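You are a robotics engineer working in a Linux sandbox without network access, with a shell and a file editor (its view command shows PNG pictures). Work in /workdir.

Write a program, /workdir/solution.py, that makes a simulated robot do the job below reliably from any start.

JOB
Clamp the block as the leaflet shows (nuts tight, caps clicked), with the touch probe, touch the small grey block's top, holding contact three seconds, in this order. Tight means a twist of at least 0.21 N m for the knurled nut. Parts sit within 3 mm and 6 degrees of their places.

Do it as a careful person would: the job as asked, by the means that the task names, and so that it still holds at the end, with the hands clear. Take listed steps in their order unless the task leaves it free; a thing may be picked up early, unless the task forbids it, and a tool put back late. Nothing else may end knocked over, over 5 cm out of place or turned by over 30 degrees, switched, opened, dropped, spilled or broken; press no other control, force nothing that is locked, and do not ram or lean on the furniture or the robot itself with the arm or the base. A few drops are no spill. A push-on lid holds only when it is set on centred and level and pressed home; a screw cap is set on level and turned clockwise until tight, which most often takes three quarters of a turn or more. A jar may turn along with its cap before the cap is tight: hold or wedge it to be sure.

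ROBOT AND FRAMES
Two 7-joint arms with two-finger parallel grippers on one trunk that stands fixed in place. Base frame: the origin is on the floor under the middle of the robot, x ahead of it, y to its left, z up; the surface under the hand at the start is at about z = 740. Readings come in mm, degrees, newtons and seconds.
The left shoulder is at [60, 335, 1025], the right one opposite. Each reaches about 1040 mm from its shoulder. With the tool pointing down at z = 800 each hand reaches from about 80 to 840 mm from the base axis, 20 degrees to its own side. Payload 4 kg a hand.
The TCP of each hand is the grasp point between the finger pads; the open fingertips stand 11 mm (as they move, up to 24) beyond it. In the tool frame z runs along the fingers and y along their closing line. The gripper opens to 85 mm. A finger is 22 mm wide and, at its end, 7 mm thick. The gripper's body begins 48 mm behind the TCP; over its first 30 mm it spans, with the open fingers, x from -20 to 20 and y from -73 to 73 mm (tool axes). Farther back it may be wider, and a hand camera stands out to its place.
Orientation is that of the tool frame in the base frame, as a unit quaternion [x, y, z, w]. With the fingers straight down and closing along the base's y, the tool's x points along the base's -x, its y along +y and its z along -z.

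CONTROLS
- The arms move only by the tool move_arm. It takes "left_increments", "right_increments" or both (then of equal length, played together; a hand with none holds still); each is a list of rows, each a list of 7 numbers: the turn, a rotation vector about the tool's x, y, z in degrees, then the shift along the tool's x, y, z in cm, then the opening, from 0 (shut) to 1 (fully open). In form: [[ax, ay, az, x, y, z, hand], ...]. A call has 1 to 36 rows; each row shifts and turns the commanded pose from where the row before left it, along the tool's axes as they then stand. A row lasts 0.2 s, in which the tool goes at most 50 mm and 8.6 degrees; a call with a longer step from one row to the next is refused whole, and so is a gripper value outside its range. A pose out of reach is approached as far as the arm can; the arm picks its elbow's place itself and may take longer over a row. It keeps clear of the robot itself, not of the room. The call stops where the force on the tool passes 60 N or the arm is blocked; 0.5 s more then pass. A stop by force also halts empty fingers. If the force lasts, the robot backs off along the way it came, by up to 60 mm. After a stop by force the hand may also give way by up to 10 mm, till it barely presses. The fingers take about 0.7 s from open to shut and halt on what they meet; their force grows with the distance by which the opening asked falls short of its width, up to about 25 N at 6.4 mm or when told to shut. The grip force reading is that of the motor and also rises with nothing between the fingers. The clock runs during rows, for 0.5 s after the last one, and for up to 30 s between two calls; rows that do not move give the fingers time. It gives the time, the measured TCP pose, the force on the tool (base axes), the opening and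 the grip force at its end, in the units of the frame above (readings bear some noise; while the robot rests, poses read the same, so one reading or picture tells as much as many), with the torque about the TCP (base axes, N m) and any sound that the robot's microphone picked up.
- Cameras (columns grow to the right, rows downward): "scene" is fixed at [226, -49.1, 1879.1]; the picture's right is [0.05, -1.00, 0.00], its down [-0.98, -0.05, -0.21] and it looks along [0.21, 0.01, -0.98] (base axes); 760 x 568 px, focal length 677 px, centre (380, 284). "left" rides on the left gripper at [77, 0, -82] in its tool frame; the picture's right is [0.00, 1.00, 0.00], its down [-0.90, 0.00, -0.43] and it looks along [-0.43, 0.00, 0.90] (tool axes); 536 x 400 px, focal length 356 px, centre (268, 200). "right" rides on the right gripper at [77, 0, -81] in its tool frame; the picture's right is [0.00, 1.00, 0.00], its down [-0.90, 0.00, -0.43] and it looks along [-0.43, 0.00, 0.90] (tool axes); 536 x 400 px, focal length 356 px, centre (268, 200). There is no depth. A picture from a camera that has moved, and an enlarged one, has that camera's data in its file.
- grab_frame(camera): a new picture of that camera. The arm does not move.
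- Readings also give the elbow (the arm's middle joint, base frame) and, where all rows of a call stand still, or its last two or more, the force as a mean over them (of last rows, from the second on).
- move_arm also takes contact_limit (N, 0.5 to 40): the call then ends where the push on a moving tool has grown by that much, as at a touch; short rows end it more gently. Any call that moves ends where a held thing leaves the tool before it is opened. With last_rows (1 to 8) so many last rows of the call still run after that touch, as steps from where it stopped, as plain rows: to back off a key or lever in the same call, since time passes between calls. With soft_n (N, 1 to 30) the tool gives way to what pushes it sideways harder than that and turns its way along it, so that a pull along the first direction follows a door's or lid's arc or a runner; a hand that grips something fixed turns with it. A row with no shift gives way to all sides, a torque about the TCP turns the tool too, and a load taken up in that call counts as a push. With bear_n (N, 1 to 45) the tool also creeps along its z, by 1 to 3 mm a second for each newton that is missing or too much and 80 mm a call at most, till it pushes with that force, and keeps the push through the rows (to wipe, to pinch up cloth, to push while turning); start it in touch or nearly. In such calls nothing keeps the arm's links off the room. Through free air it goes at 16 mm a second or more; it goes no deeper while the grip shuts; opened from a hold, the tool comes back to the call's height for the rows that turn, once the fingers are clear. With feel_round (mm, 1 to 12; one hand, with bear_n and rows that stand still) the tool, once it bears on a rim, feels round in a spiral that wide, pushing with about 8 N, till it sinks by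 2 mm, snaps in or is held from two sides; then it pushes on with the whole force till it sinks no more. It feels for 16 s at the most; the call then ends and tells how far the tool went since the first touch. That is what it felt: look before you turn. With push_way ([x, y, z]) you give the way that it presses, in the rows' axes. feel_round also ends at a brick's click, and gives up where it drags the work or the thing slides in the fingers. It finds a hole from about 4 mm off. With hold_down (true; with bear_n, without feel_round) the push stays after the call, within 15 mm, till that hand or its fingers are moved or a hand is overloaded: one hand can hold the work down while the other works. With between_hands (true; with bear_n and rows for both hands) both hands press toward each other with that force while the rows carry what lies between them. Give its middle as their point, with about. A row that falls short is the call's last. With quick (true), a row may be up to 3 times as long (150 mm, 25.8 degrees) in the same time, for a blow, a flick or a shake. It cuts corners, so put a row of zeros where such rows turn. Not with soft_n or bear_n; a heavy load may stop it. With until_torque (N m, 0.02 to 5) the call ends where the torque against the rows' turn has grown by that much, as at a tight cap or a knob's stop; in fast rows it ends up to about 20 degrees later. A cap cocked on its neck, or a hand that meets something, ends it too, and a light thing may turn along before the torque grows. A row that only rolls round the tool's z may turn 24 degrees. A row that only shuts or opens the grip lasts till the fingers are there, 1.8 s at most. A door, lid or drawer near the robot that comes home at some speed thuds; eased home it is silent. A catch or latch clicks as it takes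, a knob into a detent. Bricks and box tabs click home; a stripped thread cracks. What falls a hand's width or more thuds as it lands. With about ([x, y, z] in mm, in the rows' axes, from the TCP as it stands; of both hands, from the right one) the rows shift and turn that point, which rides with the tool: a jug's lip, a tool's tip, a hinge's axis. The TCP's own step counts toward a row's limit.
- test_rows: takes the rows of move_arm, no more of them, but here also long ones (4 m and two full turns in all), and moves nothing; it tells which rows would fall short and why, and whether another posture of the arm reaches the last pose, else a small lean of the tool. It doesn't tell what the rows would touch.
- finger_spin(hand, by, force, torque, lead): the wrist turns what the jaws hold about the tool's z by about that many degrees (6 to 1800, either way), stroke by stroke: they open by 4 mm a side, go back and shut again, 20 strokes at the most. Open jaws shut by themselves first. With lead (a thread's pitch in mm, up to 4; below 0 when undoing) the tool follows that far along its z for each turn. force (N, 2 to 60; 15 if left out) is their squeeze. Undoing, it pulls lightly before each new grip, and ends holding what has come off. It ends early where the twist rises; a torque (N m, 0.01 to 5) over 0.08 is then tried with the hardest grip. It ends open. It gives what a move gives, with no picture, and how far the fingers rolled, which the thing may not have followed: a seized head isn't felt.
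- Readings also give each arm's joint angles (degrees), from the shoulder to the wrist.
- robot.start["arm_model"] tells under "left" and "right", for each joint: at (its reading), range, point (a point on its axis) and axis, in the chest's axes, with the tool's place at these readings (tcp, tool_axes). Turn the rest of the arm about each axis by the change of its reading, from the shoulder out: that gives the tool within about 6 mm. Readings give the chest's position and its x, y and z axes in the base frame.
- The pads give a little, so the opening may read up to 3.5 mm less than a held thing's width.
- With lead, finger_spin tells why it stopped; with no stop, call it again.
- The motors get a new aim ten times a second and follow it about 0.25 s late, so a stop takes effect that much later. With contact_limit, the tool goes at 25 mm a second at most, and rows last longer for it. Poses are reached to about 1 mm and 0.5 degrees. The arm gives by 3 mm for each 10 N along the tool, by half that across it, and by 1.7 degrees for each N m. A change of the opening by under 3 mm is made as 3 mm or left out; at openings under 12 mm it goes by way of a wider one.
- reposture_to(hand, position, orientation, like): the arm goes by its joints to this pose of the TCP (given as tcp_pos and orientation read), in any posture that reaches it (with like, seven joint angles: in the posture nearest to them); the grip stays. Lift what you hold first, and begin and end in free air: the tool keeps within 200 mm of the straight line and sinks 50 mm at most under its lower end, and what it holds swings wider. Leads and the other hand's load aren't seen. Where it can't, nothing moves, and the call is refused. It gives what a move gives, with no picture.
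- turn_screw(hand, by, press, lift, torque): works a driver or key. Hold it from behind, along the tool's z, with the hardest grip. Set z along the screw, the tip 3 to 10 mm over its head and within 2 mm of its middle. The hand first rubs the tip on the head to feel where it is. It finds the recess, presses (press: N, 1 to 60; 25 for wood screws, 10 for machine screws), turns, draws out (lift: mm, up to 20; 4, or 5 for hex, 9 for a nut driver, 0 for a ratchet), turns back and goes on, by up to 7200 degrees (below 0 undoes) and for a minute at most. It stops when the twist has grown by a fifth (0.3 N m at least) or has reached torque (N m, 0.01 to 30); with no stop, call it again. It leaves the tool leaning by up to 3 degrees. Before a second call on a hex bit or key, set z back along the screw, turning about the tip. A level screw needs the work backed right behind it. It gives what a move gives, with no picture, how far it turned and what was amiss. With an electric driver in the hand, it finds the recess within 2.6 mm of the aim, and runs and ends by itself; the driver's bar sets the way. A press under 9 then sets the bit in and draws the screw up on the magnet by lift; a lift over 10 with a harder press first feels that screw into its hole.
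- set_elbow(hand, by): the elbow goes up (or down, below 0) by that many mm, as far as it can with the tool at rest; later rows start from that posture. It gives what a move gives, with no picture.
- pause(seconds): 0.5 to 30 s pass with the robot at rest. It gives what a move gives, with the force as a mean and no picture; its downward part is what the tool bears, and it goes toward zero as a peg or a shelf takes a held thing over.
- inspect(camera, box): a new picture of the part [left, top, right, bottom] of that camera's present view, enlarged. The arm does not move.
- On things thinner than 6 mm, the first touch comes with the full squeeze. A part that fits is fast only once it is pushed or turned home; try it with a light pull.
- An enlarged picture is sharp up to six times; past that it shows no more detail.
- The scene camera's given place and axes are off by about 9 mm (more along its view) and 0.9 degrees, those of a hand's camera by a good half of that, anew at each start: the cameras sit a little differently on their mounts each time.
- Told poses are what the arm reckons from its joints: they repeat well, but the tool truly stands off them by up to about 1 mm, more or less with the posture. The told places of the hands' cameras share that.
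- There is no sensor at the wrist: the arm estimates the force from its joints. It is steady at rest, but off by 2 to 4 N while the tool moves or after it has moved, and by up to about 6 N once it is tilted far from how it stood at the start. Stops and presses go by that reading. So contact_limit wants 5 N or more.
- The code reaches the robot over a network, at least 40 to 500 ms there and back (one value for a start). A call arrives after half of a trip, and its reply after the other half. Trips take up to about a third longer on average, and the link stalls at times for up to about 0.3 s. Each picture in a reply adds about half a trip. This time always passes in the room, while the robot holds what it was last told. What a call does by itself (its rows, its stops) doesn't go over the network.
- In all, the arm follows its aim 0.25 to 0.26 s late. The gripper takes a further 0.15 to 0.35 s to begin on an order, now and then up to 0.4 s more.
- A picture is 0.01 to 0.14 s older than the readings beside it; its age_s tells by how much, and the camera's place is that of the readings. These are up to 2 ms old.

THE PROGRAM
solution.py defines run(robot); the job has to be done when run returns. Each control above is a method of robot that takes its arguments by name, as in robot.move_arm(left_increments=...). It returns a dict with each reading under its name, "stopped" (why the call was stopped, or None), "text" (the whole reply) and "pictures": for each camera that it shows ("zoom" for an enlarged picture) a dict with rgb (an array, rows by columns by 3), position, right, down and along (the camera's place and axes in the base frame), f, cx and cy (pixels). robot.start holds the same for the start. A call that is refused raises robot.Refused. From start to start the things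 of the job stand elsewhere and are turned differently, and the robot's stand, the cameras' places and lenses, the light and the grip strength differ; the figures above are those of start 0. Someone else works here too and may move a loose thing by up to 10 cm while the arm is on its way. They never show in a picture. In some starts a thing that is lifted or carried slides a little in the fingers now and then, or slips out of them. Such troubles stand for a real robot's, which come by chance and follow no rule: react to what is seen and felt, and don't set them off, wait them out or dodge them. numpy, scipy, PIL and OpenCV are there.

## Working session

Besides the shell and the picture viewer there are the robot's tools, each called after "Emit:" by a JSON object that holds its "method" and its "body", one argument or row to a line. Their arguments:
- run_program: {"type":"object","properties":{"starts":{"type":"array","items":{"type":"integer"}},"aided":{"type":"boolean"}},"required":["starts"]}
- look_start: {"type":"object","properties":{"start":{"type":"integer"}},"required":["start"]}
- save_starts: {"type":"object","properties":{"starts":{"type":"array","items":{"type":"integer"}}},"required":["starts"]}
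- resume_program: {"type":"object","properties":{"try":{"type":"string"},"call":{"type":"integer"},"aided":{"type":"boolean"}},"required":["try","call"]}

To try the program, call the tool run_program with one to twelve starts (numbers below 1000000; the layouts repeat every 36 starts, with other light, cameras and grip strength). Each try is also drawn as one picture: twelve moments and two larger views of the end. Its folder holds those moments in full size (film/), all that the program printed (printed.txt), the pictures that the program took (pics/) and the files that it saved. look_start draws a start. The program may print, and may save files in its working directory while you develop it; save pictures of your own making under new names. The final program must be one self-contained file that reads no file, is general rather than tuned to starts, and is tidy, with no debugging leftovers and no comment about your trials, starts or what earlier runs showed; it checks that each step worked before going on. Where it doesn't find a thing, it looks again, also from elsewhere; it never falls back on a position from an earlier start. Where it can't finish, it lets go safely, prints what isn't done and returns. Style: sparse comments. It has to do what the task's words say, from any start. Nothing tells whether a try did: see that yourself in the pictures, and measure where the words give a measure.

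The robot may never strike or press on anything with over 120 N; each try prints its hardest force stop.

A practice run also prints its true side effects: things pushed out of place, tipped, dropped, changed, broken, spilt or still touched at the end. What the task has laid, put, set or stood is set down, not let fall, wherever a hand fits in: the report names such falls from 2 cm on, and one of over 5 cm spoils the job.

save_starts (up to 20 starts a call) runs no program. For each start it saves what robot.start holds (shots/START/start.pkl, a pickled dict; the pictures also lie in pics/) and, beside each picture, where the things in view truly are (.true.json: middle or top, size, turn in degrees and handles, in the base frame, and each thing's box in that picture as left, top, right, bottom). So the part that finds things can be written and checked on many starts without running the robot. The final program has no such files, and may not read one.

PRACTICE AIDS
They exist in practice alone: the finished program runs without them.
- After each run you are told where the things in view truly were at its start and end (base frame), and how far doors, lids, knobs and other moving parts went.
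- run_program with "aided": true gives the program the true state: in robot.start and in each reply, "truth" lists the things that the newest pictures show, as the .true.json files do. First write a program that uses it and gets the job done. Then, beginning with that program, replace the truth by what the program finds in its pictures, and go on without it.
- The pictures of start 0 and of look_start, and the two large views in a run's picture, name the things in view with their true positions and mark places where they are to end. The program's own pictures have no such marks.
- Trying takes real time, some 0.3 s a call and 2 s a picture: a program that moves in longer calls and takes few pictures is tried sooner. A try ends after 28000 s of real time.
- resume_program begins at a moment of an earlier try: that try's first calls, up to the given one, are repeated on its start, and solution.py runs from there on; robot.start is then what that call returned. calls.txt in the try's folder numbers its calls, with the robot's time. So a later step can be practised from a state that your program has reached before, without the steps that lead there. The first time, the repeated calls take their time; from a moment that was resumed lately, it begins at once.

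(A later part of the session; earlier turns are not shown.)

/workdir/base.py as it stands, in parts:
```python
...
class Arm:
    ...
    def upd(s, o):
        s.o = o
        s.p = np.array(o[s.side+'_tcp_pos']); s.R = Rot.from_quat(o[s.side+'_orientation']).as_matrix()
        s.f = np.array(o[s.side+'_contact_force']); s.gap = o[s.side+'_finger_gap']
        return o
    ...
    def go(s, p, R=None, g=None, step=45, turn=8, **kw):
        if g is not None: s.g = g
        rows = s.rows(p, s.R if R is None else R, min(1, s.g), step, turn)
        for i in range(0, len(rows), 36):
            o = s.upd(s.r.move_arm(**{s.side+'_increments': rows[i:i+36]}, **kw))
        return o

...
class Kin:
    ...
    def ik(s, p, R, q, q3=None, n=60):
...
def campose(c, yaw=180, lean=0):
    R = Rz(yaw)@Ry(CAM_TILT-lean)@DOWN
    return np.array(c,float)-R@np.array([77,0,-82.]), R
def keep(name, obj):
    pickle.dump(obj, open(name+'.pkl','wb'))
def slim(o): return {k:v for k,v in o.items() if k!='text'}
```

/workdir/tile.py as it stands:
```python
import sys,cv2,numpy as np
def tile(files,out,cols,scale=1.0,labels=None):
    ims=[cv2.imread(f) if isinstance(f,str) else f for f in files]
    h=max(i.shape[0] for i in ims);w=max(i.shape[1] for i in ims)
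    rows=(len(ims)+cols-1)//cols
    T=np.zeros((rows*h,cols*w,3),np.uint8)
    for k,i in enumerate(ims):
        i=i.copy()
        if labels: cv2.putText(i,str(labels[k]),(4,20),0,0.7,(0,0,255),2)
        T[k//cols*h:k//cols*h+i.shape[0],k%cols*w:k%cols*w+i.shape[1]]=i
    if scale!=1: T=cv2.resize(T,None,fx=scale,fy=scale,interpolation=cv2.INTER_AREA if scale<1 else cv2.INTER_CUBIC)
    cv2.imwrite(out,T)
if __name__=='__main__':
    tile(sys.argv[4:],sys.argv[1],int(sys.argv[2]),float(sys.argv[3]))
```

Emit:
{"method": "run_program", "body": {
  "starts": [18,31,25,32]
}}

```text
start 18: the program ran to its end; ended at 44 s after 26 calls; force stops 0; side effects: none; picture: runs/007_start18/film.png
truly, at the start (base frame, mm): locating pin middle [468.0, 154.0, 748.0], turned 92.0 degrees; locating pin middle [498.0, 462.0, 760.0], turned 47.0 degrees; locating pin middle [372.0, 166.0, 760.0], turned 142.0 degrees; locating pin middle [679.0, 222.0, 757.0], turned 36.0 degrees; copper chill plate middle [535.0, -138.0, 755.0], turned -90.0 degrees; small grey block middle [666.0, -113.0, 778.0], turned -69.0 degrees; heel post middle [704.0, 65.0, 753.0], turned -22.0 degrees; brass bush middle [558.0, 367.0, 764.0], turned -129.0 degrees; small strap clamp middle [463.0, -20.0, 746.0], turned -139.0 degrees; thick washer middle [614.0, 251.0, 767.0], turned 90.0 degrees; heel post middle [737.0, 172.0, 753.0], turned -10.0 degrees; brass bush middle [662.0, 296.0, 764.0], turned 139.0 degrees; small strap clamp middle [796.0, -112.0, 746.0], turned 170.0 degrees; thick washer middle [614.0, 297.0, 767.0], turned 90.0 degrees; knurled nut middle [585.0, 102.0, 766.0], turned 76.0 degrees; spatter cap middle [725.0, 397.0, 748.0], turned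 -137.0 degrees
truly, at the end (base frame, mm): locating pin middle [468.0, 154.0, 748.0], turned 92.0 degrees; locating pin middle [498.0, 462.0, 760.0], turned 47.0 degrees; locating pin middle [372.0, 166.0, 760.0], turned 142.0 degrees; locating pin middle [679.0, 222.0, 757.0], turned 36.0 degrees; copper chill plate middle [535.0, -138.0, 755.0], turned -90.0 degrees; small grey block middle [666.0, -113.0, 778.0], turned -69.0 degrees; heel post middle [704.0, 65.0, 753.0], turned -22.0 degrees; brass bush middle [558.0, 367.0, 764.0], turned -129.0 degrees; small strap clamp middle [463.0, -20.0, 746.0], turned -139.0 degrees; thick washer middle [614.0, 251.0, 767.0], turned 90.0 degrees; heel post middle [737.0, 172.0, 753.0], turned -10.0 degrees; brass bush middle [662.0, 296.0, 764.0], turned 139.0 degrees; small strap clamp middle [796.0, -112.0, 746.0], turned 170.0 degrees; thick washer middle [614.0, 297.0, 767.0], turned 90.0 degrees; knurled nut middle [585.0, 102.0, 766.0], turned 76.0 degrees; spatter cap middle [725.0, 397.0, 748.0], turned -137.0 degrees
left [-35. -25.  -0. 131. -18.  55.  43.] [-33.9, -25.1, 0.4, 130.4, -17.1, 54.6, 41.7] [-0.  -0.3  0.6] 7.2 5.8 None
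right [ 25. -27.  -0. 131.  13.  53. -31.] [23.7, -26.8, -0.9, 131.2, 12.6, 52.8, -29.9] [ 0.4 -0.2  0.3] 16.9 13.7 None
left 330 400 [-33.8, -25.0, 0.5, 130.6, -17.1, 54.4, 41.9] [ 0.1 -0.2 -0.3] 17.9 14.8 0.9
left 330 170 [-40.7, -40.0, -47.0, 124.2, -29.4, 60.4, 3.6] [-0.5  0.8 -1.4] 20.4 17.3 0.8
left 500 170 [-84.5, -25.1, -86.4, 107.5, -28.9, 50.6, 7.1] [ 0.4 -0.6  0.2] 22.6 19.6 0.9
left 670 170 [-124.5, -37.9, -110.1, 80.8, -41.6, 60.8, 14.5] [0.2 0.3 0.9] 24.7 22.0 0.8
left 670 400 [-153.1, -31.5, -117.0, 86.4, -46.5, 59.9, 44.3] [ 0.5 -0.5 -0.6] 27.2 24.6 0.8
left 500 400 [-111.0, -4.6, -88.9, 112.9, -19.5, 44.4, 32.2] [-0.6  0.6 -0. ] 29.8 27.1 1.0
right 330 -280 [23.6, -26.9, -0.8, 131.2, 12.3, 52.9, -30.0] [-0.4  0.2 -0.3] 31.8 29.4 1.1
right 330 -50 [23.3, 3.7, -48.3, 110.5, 30.6, 62.0, -84.9] [0.2 0.1 0.3] 34.5 32.5 0.7
right 500 -50 [15.5, 17.5, -39.3, 96.4, 36.6, 58.6, -68.6] [ 0.6 -0.8 -0.1] 36.6 34.7 1.0
right 670 -50 [14.0, 34.9, -34.2, 69.6, 38.9, 63.8, -51.8] [0.1 1.8 1.7] 38.6 37.3 0.8
right 670 -280 [-20.8, 25.1, -40.8, 87.2, 29.1, 50.5, -28.2] [-2.   0.7  1. ] 41.1 40.0 0.8
right 500 -280 [-36.5, -0.8, -45.7, 113.8, 5.8, 41.4, -12.8] [ 0.4 -0.1 -0.5] 43.4 42.4 1.1

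start 31: the program ran to its end; ended at 37 s after 26 calls; force stops 0; side effects: none; picture: runs/007_start31/film.png
truly, at the start (base frame, mm): locating pin middle [532.0, -13.0, 756.0], turned 174.0 degrees; locating pin middle [408.0, 304.0, 760.0], turned 126.0 degrees; locating pin middle [560.0, 60.0, 763.0], turned -15.0 degrees; locating pin middle [396.0, 266.0, 760.0], turned -38.0 degrees; copper chill plate middle [535.0, -88.0, 755.0], turned -90.0 degrees; small grey block middle [723.0, -186.0, 771.0], turned 179.0 degrees; heel post middle [461.0, 281.0, 753.0], turned 173.0 degrees; brass bush middle [463.0, 518.0, 746.0], turned 25.0 degrees; small strap clamp middle [414.0, 55.0, 746.0], turned -161.0 degrees; thick washer middle [614.0, 301.0, 767.0], turned 90.0 degrees; heel post middle [705.0, 269.0, 748.0], turned 99.0 degrees; brass bush middle [706.0, 404.0, 746.0], turned -17.0 degrees; small strap clamp middle [710.0, -94.0, 746.0], turned -80.0 degrees; thick washer middle [614.0, 347.0, 767.0], turned 90.0 degrees; knurled nut middle [715.0, 311.0, 748.0], turned -33.0 degrees; spatter cap middle [628.0, 385.0, 766.0], turned 172.0 degrees
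truly, at the end (base frame, mm): locating pin middle [532.0, -13.0, 756.0], turned 174.0 degrees; locating pin middle [408.0, 304.0, 760.0], turned 126.0 degrees; locating pin middle [560.0, 60.0, 763.0], turned -15.0 degrees; locating pin middle [396.0, 266.0, 760.0], turned -38.0 degrees; copper chill plate middle [535.0, -88.0, 755.0], turned -90.0 degrees; small grey block middle [723.0, -186.0, 771.0], turned 179.0 degrees; heel post middle [461.0, 281.0, 753.0], turned 173.0 degrees; brass bush middle [463.0, 518.0, 746.0], turned 25.0 degrees; small strap clamp middle [414.0, 55.0, 746.0], turned -161.0 degrees; thick washer middle [614.0, 301.0, 767.0], turned 90.0 degrees; heel post middle [705.0, 269.0, 748.0], turned 99.0 degrees; brass bush middle [706.0, 404.0, 746.0], turned -17.0 degrees; small strap clamp middle [710.0, -94.0, 746.0], turned -80.0 degrees; thick washer middle [614.0, 347.0, 767.0], turned 90.0 degrees; knurled nut middle [715.0, 311.0, 748.0], turned -33.0 degrees; spatter cap middle [628.0, 385.0, 766.0], turned 172.0 degrees
left [-35. -25.  -0. 131. -18.  54.  43.] [-32.9, -25.3, 1.0, 130.6, -16.6, 54.2, 41.3] [-0.3  0.2  0.3] 6.1 4.8 None
right [ 25. -27.  -0. 131.  13.  53. -31.] [23.6, -27.1, -0.5, 131.2, 12.2, 52.9, -29.3] [-0.2 -0.2  0.3] 15.6 12.7 None
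left 330 400 [-32.9, -25.3, 0.8, 130.6, -16.6, 54.1, 41.1] [ 0.2 -0.7  0.2] 16.4 13.4 0.5
left 330 170 [-40.7, -39.3, -47.2, 123.6, -29.0, 60.6, 2.8] [0.8 0.5 0.5] 18.2 15.3 0.5
left 500 170 [-84.5, -24.3, -87.2, 107.5, -27.9, 50.1, 5.8] [ 0.2 -1.   0.1] 19.7 17.0 0.5
left 670 170 [-123.8, -38.7, -108.3, 81.2, -43.3, 60.9, 15.9] [ 0.4  0.4 -0.3] 21.1 18.8 0.8
left 670 400 [-152.1, -32.7, -114.1, 86.0, -48.6, 61.8, 45.7] [ 0.3 -1.2  0.6] 22.9 21.2 0.6
left 500 400 [-113.4, -8.8, -86.6, 112.7, -27.0, 47.1, 40.2] [ 0.2  1.5 -0.4] 24.6 23.7 0.6
right 330 -280 [23.2, -26.8, -1.0, 131.1, 12.2, 52.9, -29.9] [0.3 0.1 0.3] 26.0 25.1 1.0
right 330 -50 [23.0, 3.8, -48.7, 110.8, 31.0, 61.9, -85.1] [ 0.6 -0.6 -1.6] 28.6 27.9 1.1
right 500 -50 [15.2, 17.6, -39.7, 96.3, 36.9, 58.9, -68.5] [ 0.2 -1.1 -0.1] 30.0 30.0 0.6
right 670 -50 [14.1, 34.8, -34.2, 70.0, 39.4, 63.8, -52.8] [-1.2  1.5  0.8] 32.2 32.4 0.6
right 670 -280 [-21.0, 25.8, -41.3, 86.8, 29.6, 50.7, -28.0] [-0.   0.1 -1.5] 34.8 35.1 0.9
right 500 -280 [-37.8, -0.8, -46.4, 113.7, 4.5, 41.5, -11.5] [0.6 0.1 0.4] 37.0 37.8 0.6

start 25: the program ran to its end; ended at 51 s after 26 calls; force stops 0; side effects: none; picture: runs/007_start25/film.png
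truly, at the start (base frame, mm): locating pin middle [727.0, 385.0, 760.0], turned 161.0 degrees; locating pin middle [442.0, 14.0, 760.0], turned 120.0 degrees; locating pin middle [644.0, 141.0, 760.0], turned -166.0 degrees; locating pin middle [672.0, 254.0, 760.0], turned -46.0 degrees; copper chill plate middle [485.0, -138.0, 755.0], turned -90.0 degrees; small grey block middle [620.0, -180.0, 777.0], turned -147.0 degrees; heel post middle [516.0, -59.0, 748.0], turned -61.0 degrees; brass bush middle [510.0, 279.0, 764.0], turned -145.0 degrees; small strap clamp middle [654.0, -8.0, 746.0], turned -96.0 degrees; thick washer middle [564.0, 251.0, 767.0], turned 90.0 degrees; heel post middle [440.0, 157.0, 753.0], turned -40.0 degrees; brass bush middle [561.0, 157.0, 764.0], turned -65.0 degrees; small strap clamp middle [301.0, -215.0, 746.0], turned 84.0 degrees; thick washer middle [564.0, 297.0, 767.0], turned 90.0 degrees; knurled nut middle [544.0, 368.0, 766.0], turned 88.0 degrees; spatter cap middle [442.0, 308.0, 748.0], turned -87.0 degrees
truly, at the end (base frame, mm): locating pin middle [727.0, 385.0, 760.0], turned 161.0 degrees; locating pin middle [442.0, 14.0, 760.0], turned 120.0 degrees; locating pin middle [644.0, 141.0, 760.0], turned -166.0 degrees; locating pin middle [672.0, 254.0, 760.0], turned -46.0 degrees; copper chill plate middle [485.0, -138.0, 755.0], turned -90.0 degrees; small grey block middle [620.0, -180.0, 777.0], turned -147.0 degrees; heel post middle [516.0, -59.0, 748.0], turned -61.0 degrees; brass bush middle [510.0, 279.0, 764.0], turned -145.0 degrees; small strap clamp middle [654.0, -8.0, 746.0], turned -96.0 degrees; thick washer middle [564.0, 251.0, 767.0], turned 90.0 degrees; heel post middle [440.0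, 157.0, 753.0], turned -40.0 degrees; brass bush middle [561.0, 157.0, 764.0], turned -65.0 degrees; small strap clamp middle [301.0, -215.0, 746.0], turned 84.0 degrees; thick washer middle [564.0, 297.0, 767.0], turned 90.0 degrees; knurled nut middle [544.0, 368.0, 766.0], turned 88.0 degrees; spatter cap middle [442.0, 308.0, 748.0], turned -87.0 degrees
left [-35. -25.  -0. 131. -18.  55.  43.] [-33.7, -25.3, 0.5, 130.7, -17.1, 54.2, 42.1] [-0.  -0.3 -0.2] 6.7 4.8 None
right [ 25. -27.  -0. 131.  13.  53. -31.] [23.3, -26.9, -0.8, 131.3, 12.2, 52.8, -29.7] [-0.3 -0.3 -0.3] 16.6 12.8 None
left 330 400 [-33.8, -24.9, 0.8, 130.5, -17.3, 54.4, 41.9] [ 0.5  0.9 -0. ] 17.7 14.0 0.9
left 330 170 [-40.4, -39.4, -47.8, 123.7, -28.8, 60.4, 2.4] [-0.5 -1.3 -1.5] 20.5 16.5 0.9
left 500 170 [-84.5, -24.9, -86.6, 107.4, -28.4, 50.7, 6.3] [ 0.4 -0.2  0.5] 23.0 18.9 1.1
left 670 170 [-123.6, -38.5, -108.1, 81.3, -43.6, 61.1, 16.1] [-0.3 -1.1  2.2] 26.2 22.0 0.9
left 670 400 [-151.8, -32.8, -113.7, 86.1, -48.6, 61.7, 45.8] [ 0.2 -0.3  0.9] 29.3 25.0 1.1
left 500 400 [-112.5, -9.6, -85.6, 112.7, -27.5, 47.4, 40.2] [ 0.1 -0.3 -0.3] 32.7 28.2 0.9
right 330 -280 [23.1, -26.6, -1.4, 131.0, 12.3, 53.1, -29.9] [0.2 0.4 0.4] 35.0 30.5 2.6
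right 330 -50 [23.0, 3.8, -48.9, 110.6, 30.8, 62.1, -85.1] [-0.9  0.7  0.2] 37.9 35.2 0.9
right 500 -50 [15.3, 17.2, -39.6, 96.9, 37.0, 58.0, -68.9] [-0.2  0.1  0.4] 41.1 38.6 1.1
right 670 -50 [13.8, 35.1, -34.3, 69.6, 39.0, 64.2, -52.1] [ 0.1 -0.9  0.5] 43.5 41.4 0.9
right 670 -280 [-21.0, 25.6, -41.2, 86.9, 29.4, 50.6, -28.2] [-0.4  0.1 -0.7] 47.3 45.4 1.2
right 500 -280 [-37.6, -1.0, -46.4, 114.0, 5.0, 41.1, -12.2] [ 0.4  0.3 -0.5] 49.7 48.5 0.9

start 32: the program ran to its end; ended at 45 s after 26 calls; force stops 0; side effects: none; picture: runs/007_start32/film.png
truly, at the start (base frame, mm): locating pin middle [538.0, 170.0, 760.0], turned 102.0 degrees; locating pin middle [665.0, -40.0, 763.0], turned -159.0 degrees; locating pin middle [470.0, 22.0, 760.0], turned -88.0 degrees; locating pin middle [690.0, 363.0, 760.0], turned -62.0 degrees; copper chill plate middle [535.0, -188.0, 755.0], turned -90.0 degrees; small grey block middle [718.0, -116.0, 771.0], turned -90.0 degrees; heel post middle [696.0, 155.0, 753.0], turned 39.0 degrees; brass bush middle [434.0, 33.0, 746.0], turned -156.0 degrees; small strap clamp middle [718.0, -229.0, 746.0], turned 143.0 degrees; thick washer middle [614.0, 201.0, 767.0], turned 90.0 degrees; heel post middle [721.0, 223.0, 753.0], turned 149.0 degrees; brass bush middle [482.0, 263.0, 746.0], turned 87.0 degrees; small strap clamp middle [397.0, -224.0, 746.0], turned 127.0 degrees; thick washer middle [614.0, 247.0, 767.0], turned 90.0 degrees; knurled nut middle [561.0, 173.0, 756.0], turned 33.0 degrees; spatter cap middle [427.0, 306.0, 748.0], turned 13.0 degrees
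truly, at the end (base frame, mm): locating pin middle [538.0, 170.0, 760.0], turned 102.0 degrees; locating pin middle [665.0, -40.0, 763.0], turned -159.0 degrees; locating pin middle [470.0, 22.0, 760.0], turned -88.0 degrees; locating pin middle [690.0, 363.0, 760.0], turned -62.0 degrees; copper chill plate middle [535.0, -188.0, 755.0], turned -90.0 degrees; small grey block middle [718.0, -116.0, 771.0], turned -90.0 degrees; heel post middle [696.0, 155.0, 753.0], turned 39.0 degrees; brass bush middle [434.0, 33.0, 746.0], turned -156.0 degrees; small strap clamp middle [718.0, -229.0, 746.0], turned 143.0 degrees; thick washer middle [614.0, 201.0, 767.0], turned 90.0 degrees; heel post middle [721.0, 223.0, 753.0], turned 149.0 degrees; brass bush middle [482.0, 263.0, 746.0], turned 87.0 degrees; small strap clamp middle [397.0, -224.0, 746.0], turned 127.0 degrees; thick washer middle [614.0, 247.0, 767.0], turned 90.0 degrees; knurled nut middle [561.0, 173.0, 756.0], turned 33.0 degrees; spatter cap middle [427.0, 306.0, 748.0], turned 13.0 degrees
left [-35. -25.  -0. 131. -18.  55.  43.] [-32.8, -25.2, 1.4, 130.6, -16.8, 54.3, 41.7] [-0.2  0.1  0.1] 6.0 4.6 None
right [ 25. -27.  -0. 131.  13.  53. -31.] [23.4, -26.8, -0.8, 131.1, 12.2, 53.1, -29.6] [-0.3 -0.3 -0.1] 15.7 12.1 None
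left 330 400 [-33.1, -25.3, 0.6, 130.6, -16.5, 54.1, 40.8] [0.1 0.  0.2] 16.7 13.4 1.0
left 330 170 [-40.8, -39.8, -47.6, 123.7, -29.1, 60.5, 3.0] [-0.  -0.3 -1.1] 19.3 16.0 0.8
left 500 170 [-84.6, -24.3, -87.1, 107.4, -27.9, 50.2, 5.7] [0.9 0.  0.9] 21.4 18.3 1.5
left 670 170 [-124.0, -38.3, -108.6, 81.4, -43.5, 61.0, 16.3] [-0.7 -0.5  1. ] 23.8 21.4 0.9
left 670 400 [-151.9, -32.7, -113.9, 86.0, -48.4, 61.6, 45.8] [ 0.5 -0.9  0.6] 26.2 24.1 0.8
left 500 400 [-111.3, -9.3, -84.5, 113.0, -27.3, 47.1, 39.8] [-1.5 -0.2 -0.7] 28.6 26.5 0.7
right 330 -280 [23.3, -27.2, -0.9, 131.4, 12.3, 52.6, -29.7] [ 0.2  0.  -0. ] 30.7 28.3 0.9
right 330 -50 [24.9, 3.7, -46.6, 110.4, 30.5, 62.3, -84.6] [ 1.  -0.6  0.3] 34.0 31.9 1.1
right 500 -50 [16.7, 17.0, -37.7, 96.6, 36.0, 58.1, -68.2] [-0.9  0.2  0.1] 36.9 35.0 0.8
right 670 -50 [13.9, 35.1, -34.2, 69.4, 39.0, 64.2, -52.2] [0.4 0.3 0.7] 39.0 37.5 0.9
right 670 -280 [-20.7, 25.4, -41.0, 86.9, 29.5, 50.6, -28.2] [0.1 1.  0.5] 42.2 41.4 0.9
right 500 -280 [-37.2, -0.8, -46.0, 113.9, 5.1, 41.3, -12.2] [ 0.3  0.2 -0.4] 44.5 44.2 1.1
```

```bash
cd /workdir; python3 -c "
from tile import tile
import pickle,cv2
D=pickle.load(open('runs/007_start18/survey.pkl','rb'))
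ims=[d[2]['rgb'][...,::-1] for d in D]
tile([ims[i] for i in (4,3,9,10,5,2,8,11,0,1,7,6)],'v/a.png',4,0.95)
"
```

```text
(no output)
```

View /workdir/v/a.png

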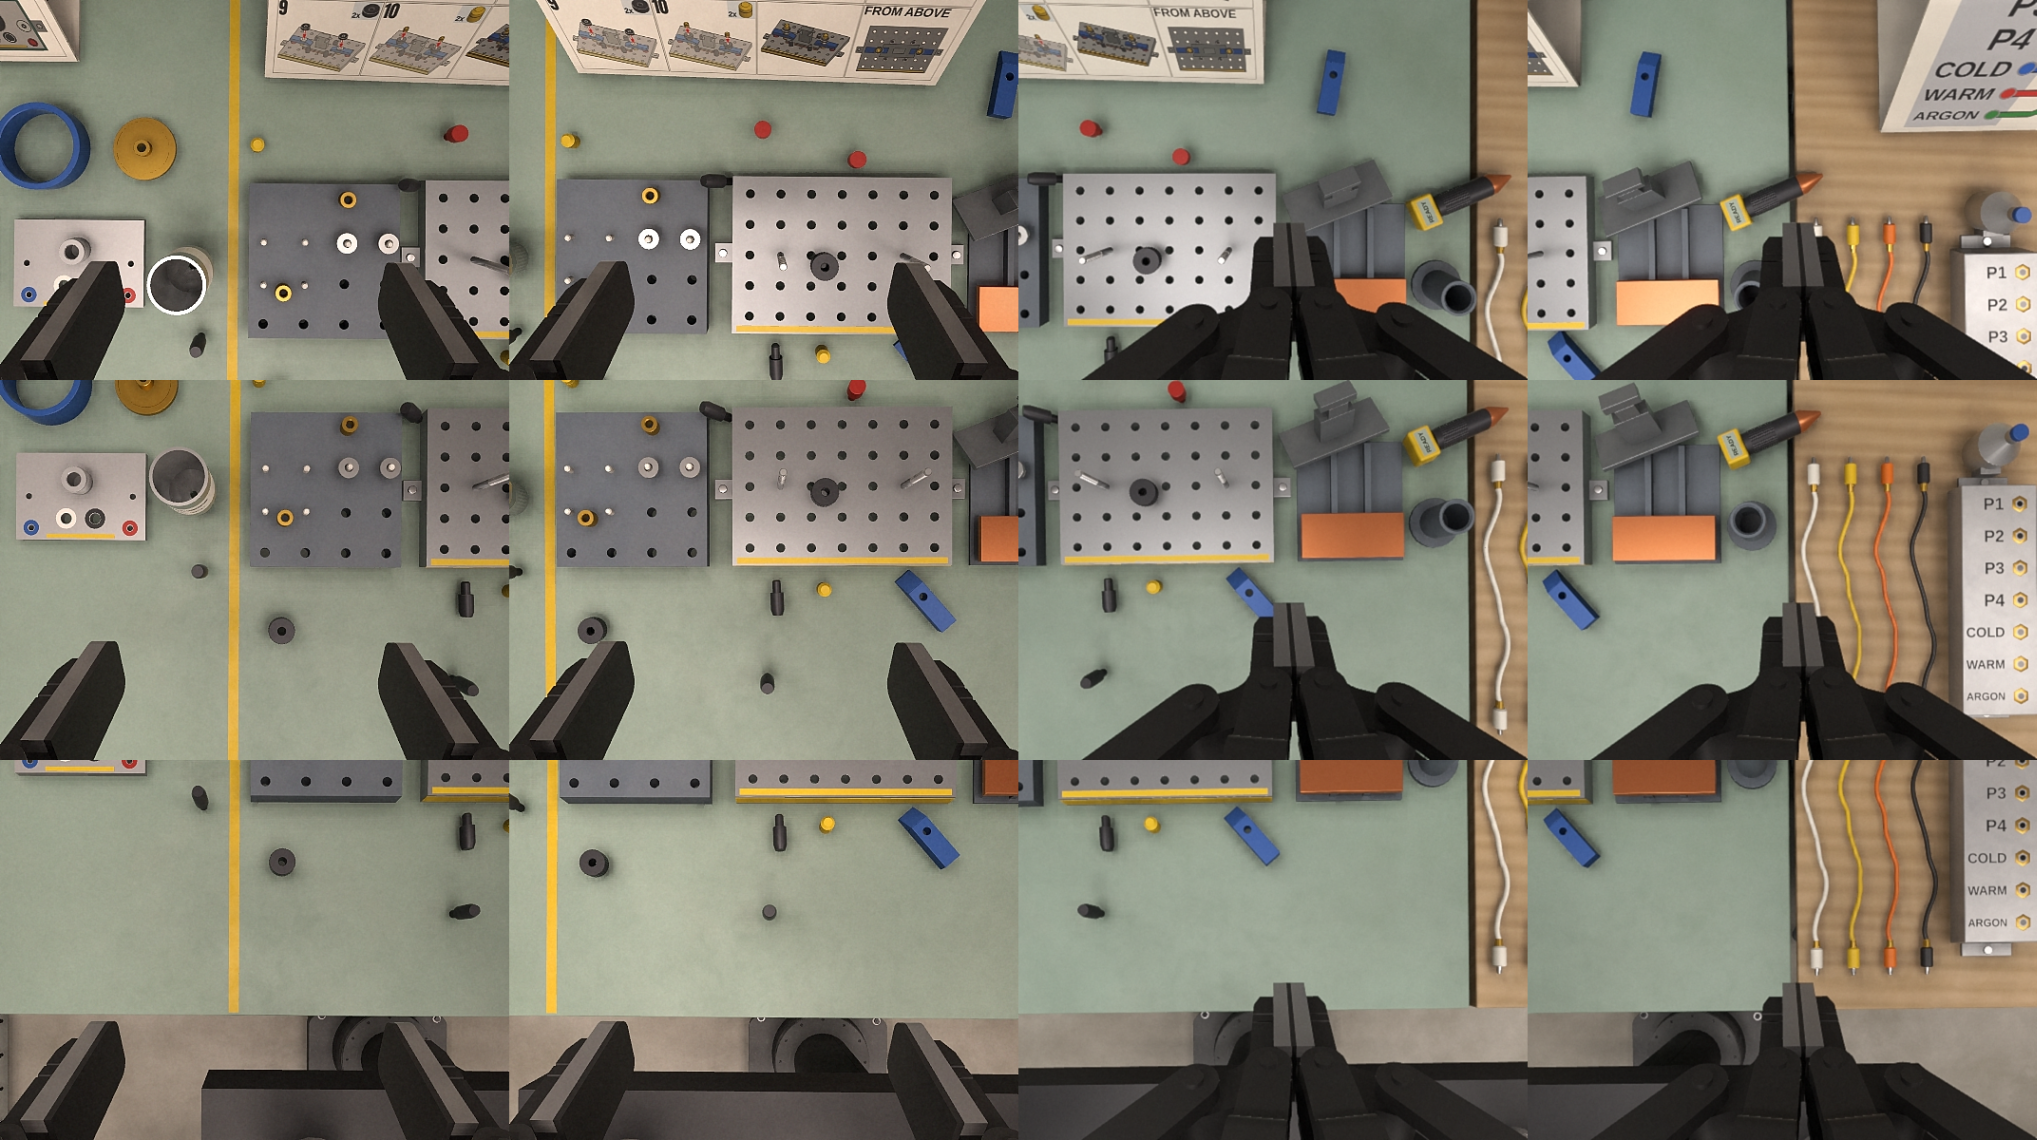

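```bash
cd /workdir; cat base.py > solution.py; cat >> solution.py <<'E'
import sys
def look(t, d, yaw, lean):
    p,R=campose((0,0,0),yaw,lean)
    al=R@np.array([-.431,0,.902])
    return campose(np.array(t)-d*al,yaw,lean)
def run(robot):
    sys.stdout=open('log.txt','w')
    A = {s:Arm(robot,s) for s in ('left','right')}; K={s:Kin(robot.start,s) for s in A}
    T=robot.start['truth']; T=T['things'] if isinstance(T,dict) else T
    print(T[:2])
    w=[t for t in T if 'washer' in t['name']][0]['centre']; C=np.array([w[0]-34,w[1]-166,758.])
    def rep(side,p,R):
        q,e=K[side].ik(p,R,[0,20,0,90,0,60,0],0)
        o=robot.reposture_to(hand=side,position=[float(v) for v in p],orientation=[float(v) for v in Rot.from_matrix(R).as_quat()],like=[float(v) for v in q])
        A[side].upd(o); print(side,np.round(q),o[side+'_joint angles'],np.round(A[side].p-p,1),o['time'],o['stopped'])
    rep('right',*campose((450,-350,1150))); rep('left',*campose((450,300,1150)))
    D=[]
    for side in ('left','right'):
        a=A[side]
        for yaw,lean,d in [(180,0,300),(180,25.5,260),(90,25.5,260),(135,25.5,200),(225,25.5,200),(270,25.5,260),(270,0,300),(180,35,260),(90,0,300),(180,0,300)]:
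            p,R=look(C+[-10,0,0] if side=='left' else C+[-10,-30,0],d,yaw,lean)
            o=a.go(p,R); e1=np.round(a.p-p,1)
            o=a.upd(robot.pause(seconds=0.5)); e2=np.round(a.p-p,1)
            o2=robot.grab_frame(camera=side)
            print(side,yaw,lean,o[side+'_joint angles'],e1,e2,o['time'])
            D.append((side,slim(o),o2['pictures'][side]))
        if side=='left':
            p0=a.p.copy()
            for r in [0,0,0.03,0.03,0.03,0.03,-0.03,-0.03,-0.1,-0.1,0,0]:
                o=a.upd(robot.move_arm(left_increments=[[0,0,0,0,r,0,1]])); print(r,np.round(a.R.T@(a.p-p0),2),o['time'],a.f)
            a.go(*campose((450,350,1150)))
    keep('cal',D)
E
```

```text
(no output)
```

Emit:
{"method": "run_program", "body": {
  "starts": [0,6],
  "aided": true
}}

```text
start 0: the program ran to its end; ended at 102 s after 75 calls; force stops 0; side effects: none; picture: runs/008_start0/film.png
truly, at the start (base frame, mm): locating pin middle [688.0, 126.0, 760.0], turned -99.0 degrees; locating pin middle [440.0, 7.0, 760.0], turned -17.0 degrees; locating pin middle [337.0, 303.0, 760.0], turned 54.0 degrees; locating pin middle [580.0, 85.0, 763.0], turned 92.0 degrees; copper chill plate middle [485.0, -238.0, 755.0], turned -90.0 degrees; small grey block middle [599.0, -339.0, 773.0], turned 158.0 degrees; heel post middle [637.0, 315.0, 753.0], turned 150.0 degrees; brass bush middle [530.0, -12.0, 764.0], turned -99.0 degrees; small strap clamp middle [335.0, -107.0, 746.0], turned 133.0 degrees; thick washer middle [564.0, 151.0, 767.0], turned 90.0 degrees; heel post middle [395.0, 366.0, 753.0], turned 62.0 degrees; brass bush middle [417.0, 284.0, 746.0], turned 148.0 degrees; small strap clamp middle [296.0, -300.0, 746.0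], turned 3.0 degrees; thick washer middle [564.0, 197.0, 767.0], turned 90.0 degrees; knurled nut middle [689.0, -63.0, 748.0], turned -85.0 degrees; spatter cap middle [542.0, 35.0, 766.0], turned 143.0 degrees
truly, at the end (base frame, mm): locating pin middle [688.0, 126.0, 760.0], turned -99.0 degrees; locating pin middle [440.0, 7.0, 760.0], turned -17.0 degrees; locating pin middle [337.0, 303.0, 760.0], turned 54.0 degrees; locating pin middle [580.0, 85.0, 763.0], turned 92.0 degrees; copper chill plate middle [485.0, -238.0, 755.0], turned -90.0 degrees; small grey block middle [599.0, -339.0, 773.0], turned 158.0 degrees; heel post middle [637.0, 315.0, 753.0], turned 150.0 degrees; brass bush middle [530.0, -12.0, 764.0], turned -99.0 degrees; small strap clamp middle [335.0, -107.0, 746.0], turned 133.0 degrees; thick washer middle [564.0, 151.0, 767.0], turned 90.0 degrees; heel post middle [395.0, 366.0, 753.0], turned 62.0 degrees; brass bush middle [417.0, 284.0, 746.0], turned 148.0 degrees; small strap clamp middle [296.0, -300.0, 746.0], turned 3.0 degrees; thick washer middle [564.0, 197.0, 767.0], turned 90.0 degrees; knurled nut middle [689.0, -63.0, 748.0], turned -85.0 degrees; spatter cap middle [542.0, 35.0, 766.0], turned 143.0 degrees

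start 6: the program ran to its end; ended at 134 s after 75 calls; force stops 0; side effects: none; picture: runs/008_start6/film.png
truly, at the start (base frame, mm): locating pin middle [362.0, 248.0, 760.0], turned -28.0 degrees; locating pin middle [405.0, 207.0, 748.0], turned -116.0 degrees; locating pin middle [474.0, 480.0, 760.0], turned 62.0 degrees; locating pin middle [469.0, 417.0, 760.0], turned -1.0 degrees; copper chill plate middle [524.0, -138.0, 755.0], turned -92.0 degrees; small grey block middle [724.0, -190.0, 771.0], turned 161.0 degrees; heel post middle [686.0, 57.0, 753.0], turned -136.0 degrees; brass bush middle [563.0, 157.0, 764.0], turned -174.0 degrees; small strap clamp middle [668.0, -279.0, 746.0], turned 36.0 degrees; thick washer middle [564.0, 251.0, 767.0], turned 90.0 degrees; heel post middle [320.0, 119.0, 753.0], turned -58.0 degrees; brass bush middle [427.0, 409.0, 746.0], turned -157.0 degrees; small strap clamp middle [359.0, -36.0, 746.0], turned 28.0 degrees; thick washer middle [564.0, 297.0, 767.0], turned 90.0 degrees; knurled nut middle [413.0, 458.0, 748.0], turned 98.0 degrees; spatter cap middle [558.0, 104.0, 766.0], turned 111.0 degrees
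truly, at the end (base frame, mm): locating pin middle [362.0, 248.0, 760.0], turned -28.0 degrees; locating pin middle [405.0, 207.0, 748.0], turned -116.0 degrees; locating pin middle [474.0, 480.0, 760.0], turned 62.0 degrees; locating pin middle [469.0, 417.0, 760.0], turned -1.0 degrees; copper chill plate middle [524.0, -138.0, 755.0], turned -92.0 degrees; small grey block middle [724.0, -190.0, 771.0], turned 161.0 degrees; heel post middle [686.0, 57.0, 753.0], turned -136.0 degrees; brass bush middle [563.0, 157.0, 764.0], turned -174.0 degrees; small strap clamp middle [668.0, -279.0, 746.0], turned 36.0 degrees; thick washer middle [564.0, 251.0, 767.0], turned 90.0 degrees; heel post middle [320.0, 119.0, 753.0], turned -58.0 degrees; brass bush middle [427.0, 409.0, 746.0], turned -157.0 degrees; small strap clamp middle [359.0, -36.0, 746.0], turned 28.0 degrees; thick washer middle [564.0, 297.0, 767.0], turned 90.0 degrees; knurled nut middle [413.0, 458.0, 748.0], turned 98.0 degrees; spatter cap middle [558.0, 104.0, 766.0], turned 111.0 degrees
```

```bash
cd /workdir; tail -n +2 runs/008_start0/log.txt; python3 -c "
from tile import tile
import pickle,cv2
D=pickle.load(open('runs/008_start6/cal.pkl','rb'))
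ims=[d[2]['rgb'][...,::-1] for d in D]
tile([ims[i] for i in (0,1,2,3,4,7)],'v/a.png',3,1)
"
```

```text
right [ -5.  -9.   0. 121.  -3.  43.   8.] [-3.3, -9.2, 2.0, 121.1, -3.1, 43.0, 6.9] [-0.  -0.1 -0.1] 9.0 None
left [  7.  -9.  -0. 121.   5.  43. -10.] [3.5, -9.0, -3.0, 120.9, 3.2, 42.9, -8.7] [-0.  -0.2  0.4] 17.4 None
left 180 0 [38.7, 28.0, -16.2, 96.1, 39.3, 47.2, -76.9] [-0.   0.5 -1.7] [-0.4  0.4 -1.7] 20.6
left 180 25.5 [23.8, 48.8, -25.0, 60.7, 19.5, 74.3, -46.3] [ 0.1 -0.4  1. ] [ 0.1 -0.1  0.8] 23.1
left 90 25.5 [20.6, 52.4, -44.3, 62.6, 34.4, 77.1, 30.0] [ 0.  -0.  -0.6] [ 0.1  0.2 -0.6] 27.3
left 135 25.5 [20.5, 51.7, -34.3, 70.0, 28.7, 66.7, -10.5] [ 0.1  0.  -0.2] [0.1 0.1 0. ] 30.2
left 225 25.5 [29.4, 46.6, -12.4, 73.0, 10.2, 61.3, -87.7] [ 0.5 -0.3  0.5] [ 0.5 -0.4  0.4] 34.3
left 270 25.5 [32.5, 39.7, -2.3, 74.6, 1.5, 65.9, -124.7] [-0.7  0.2  0.3] [-0.4  0.4 -0.2] 37.2
left 270 0 [49.3, 62.7, 6.8, 24.9, 12.5, 110.5, -132.7] [ 0.1 -0.1  0.9] [-0.1 -0.  -0.1] 39.9
left 180 35 [24.9, 58.8, -20.8, 40.1, 12.1, 90.3, -38.2] [-0.1  0.1  0.5] [-0.1  0.2  0.6] 44.0
left 90 0 [-10.4, 44.5, -57.5, 85.8, 19.2, 52.6, 47.2] [ 0.7  0.7 -0.3] [ 0.9  0.4 -0.4] 48.3
left 180 0 [55.8, 26.4, 9.2, 96.7, 22.2, 41.6, -62.9] [-0.3 -0.2 -0.1] [ 0.1 -0.2  1.1] 52.5
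0 [-0.04 -0.    0.09] 53.4 [0.9 1.  0.4]
0 [-0.04 -0.    0.09] 54.1 [0.9 1.  0.4]
0.03 [-0.   0.1  0. ] 54.9 [0.8 1.  0.5]
0.03 [0. 0. 0.] 55.7 [0.9 0.9 0.5]
0.03 [-0.23  1.4  -0.21] 56.4 [0.3 0.8 0. ]
0.03 [-0.27  1.2  -0.12] 57.2 [0.2 0.8 0. ]
-0.03 [-0.23  1.2  -0.21] 58.0 [0.3 0.8 0. ]
-0.03 [-0.23  1.2  -0.21] 58.7 [0.3 0.8 0.1]
-0.1 [-0.49 -0.3   0.1 ] 59.5 [-0.3 -0.4 -0.9]
-0.1 [-0.4  -1.7  -0.09] 60.3 [ 0.2 -0.3 -1.1]
0 [-0.4  -1.6  -0.09] 61.0 [ 0.1 -0.4 -1.2]
0 [-0.54 -1.6  -0.04] 61.8 [ 0.1 -0.3 -1.1]
right 180 0 [34.2, 22.5, -13.8, 104.6, 37.7, 41.2, -72.2] [-0.4  0.2 -1.1] [-0.8 -0.2 -0.7] 68.5
right 180 25.5 [17.5, 44.6, -25.0, 69.4, 18.6, 70.0, -42.4] [ 0.7  0.7 -0. ] [ 0.6  0.7 -0.2] 71.0
right 90 25.5 [26.3, 35.6, -3.1, 82.5, 1.6, 61.7, -119.5] [-1.  -0.4 -0. ] [-0.8 -0.5 -0.3] 75.1
right 135 25.5 [22.6, 43.1, -14.3, 80.8, 11.5, 57.8, -84.3] [-0.   0.   0.2] [-0.  -0.4 -0.3] 78.0
right 225 25.5 [13.0, 48.1, -36.1, 79.1, 30.1, 62.3, -9.1] [ 0.2  0.7 -0.8] [ 0.2  0.7 -0.5] 82.3
right 270 25.5 [11.5, 49.2, -48.6, 72.0, 36.0, 73.9, 30.5] [ 0.2 -0.1  0.8] [ 0.2 -0.1  0.4] 85.2
right 270 0 [-21.7, 46.2, -65.7, 90.1, 24.0, 54.1, 47.9] [ 0.3 -0.   0.5] [ 0.3 -0.   0.5] 88.5
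right 180 35 [16.9, 54.6, -25.6, 51.1, 15.4, 85.4, -36.1] [ 0.2 -0.2 -0.4] [ 0.2 -0.1 -0.2] 93.6
right 90 0 [45.9, 53.0, 4.0, 45.9, 15.5, 99.1, -133.0] [-0.3  1.   0.5] [0.  0.6 0.3] 97.7
right 180 0 [33.6, 22.7, -14.6, 104.1, 37.6, 41.8, -72.2] [-0.7  0.5  0.2] [-0.5  0.6 -0.1] 101.8
```

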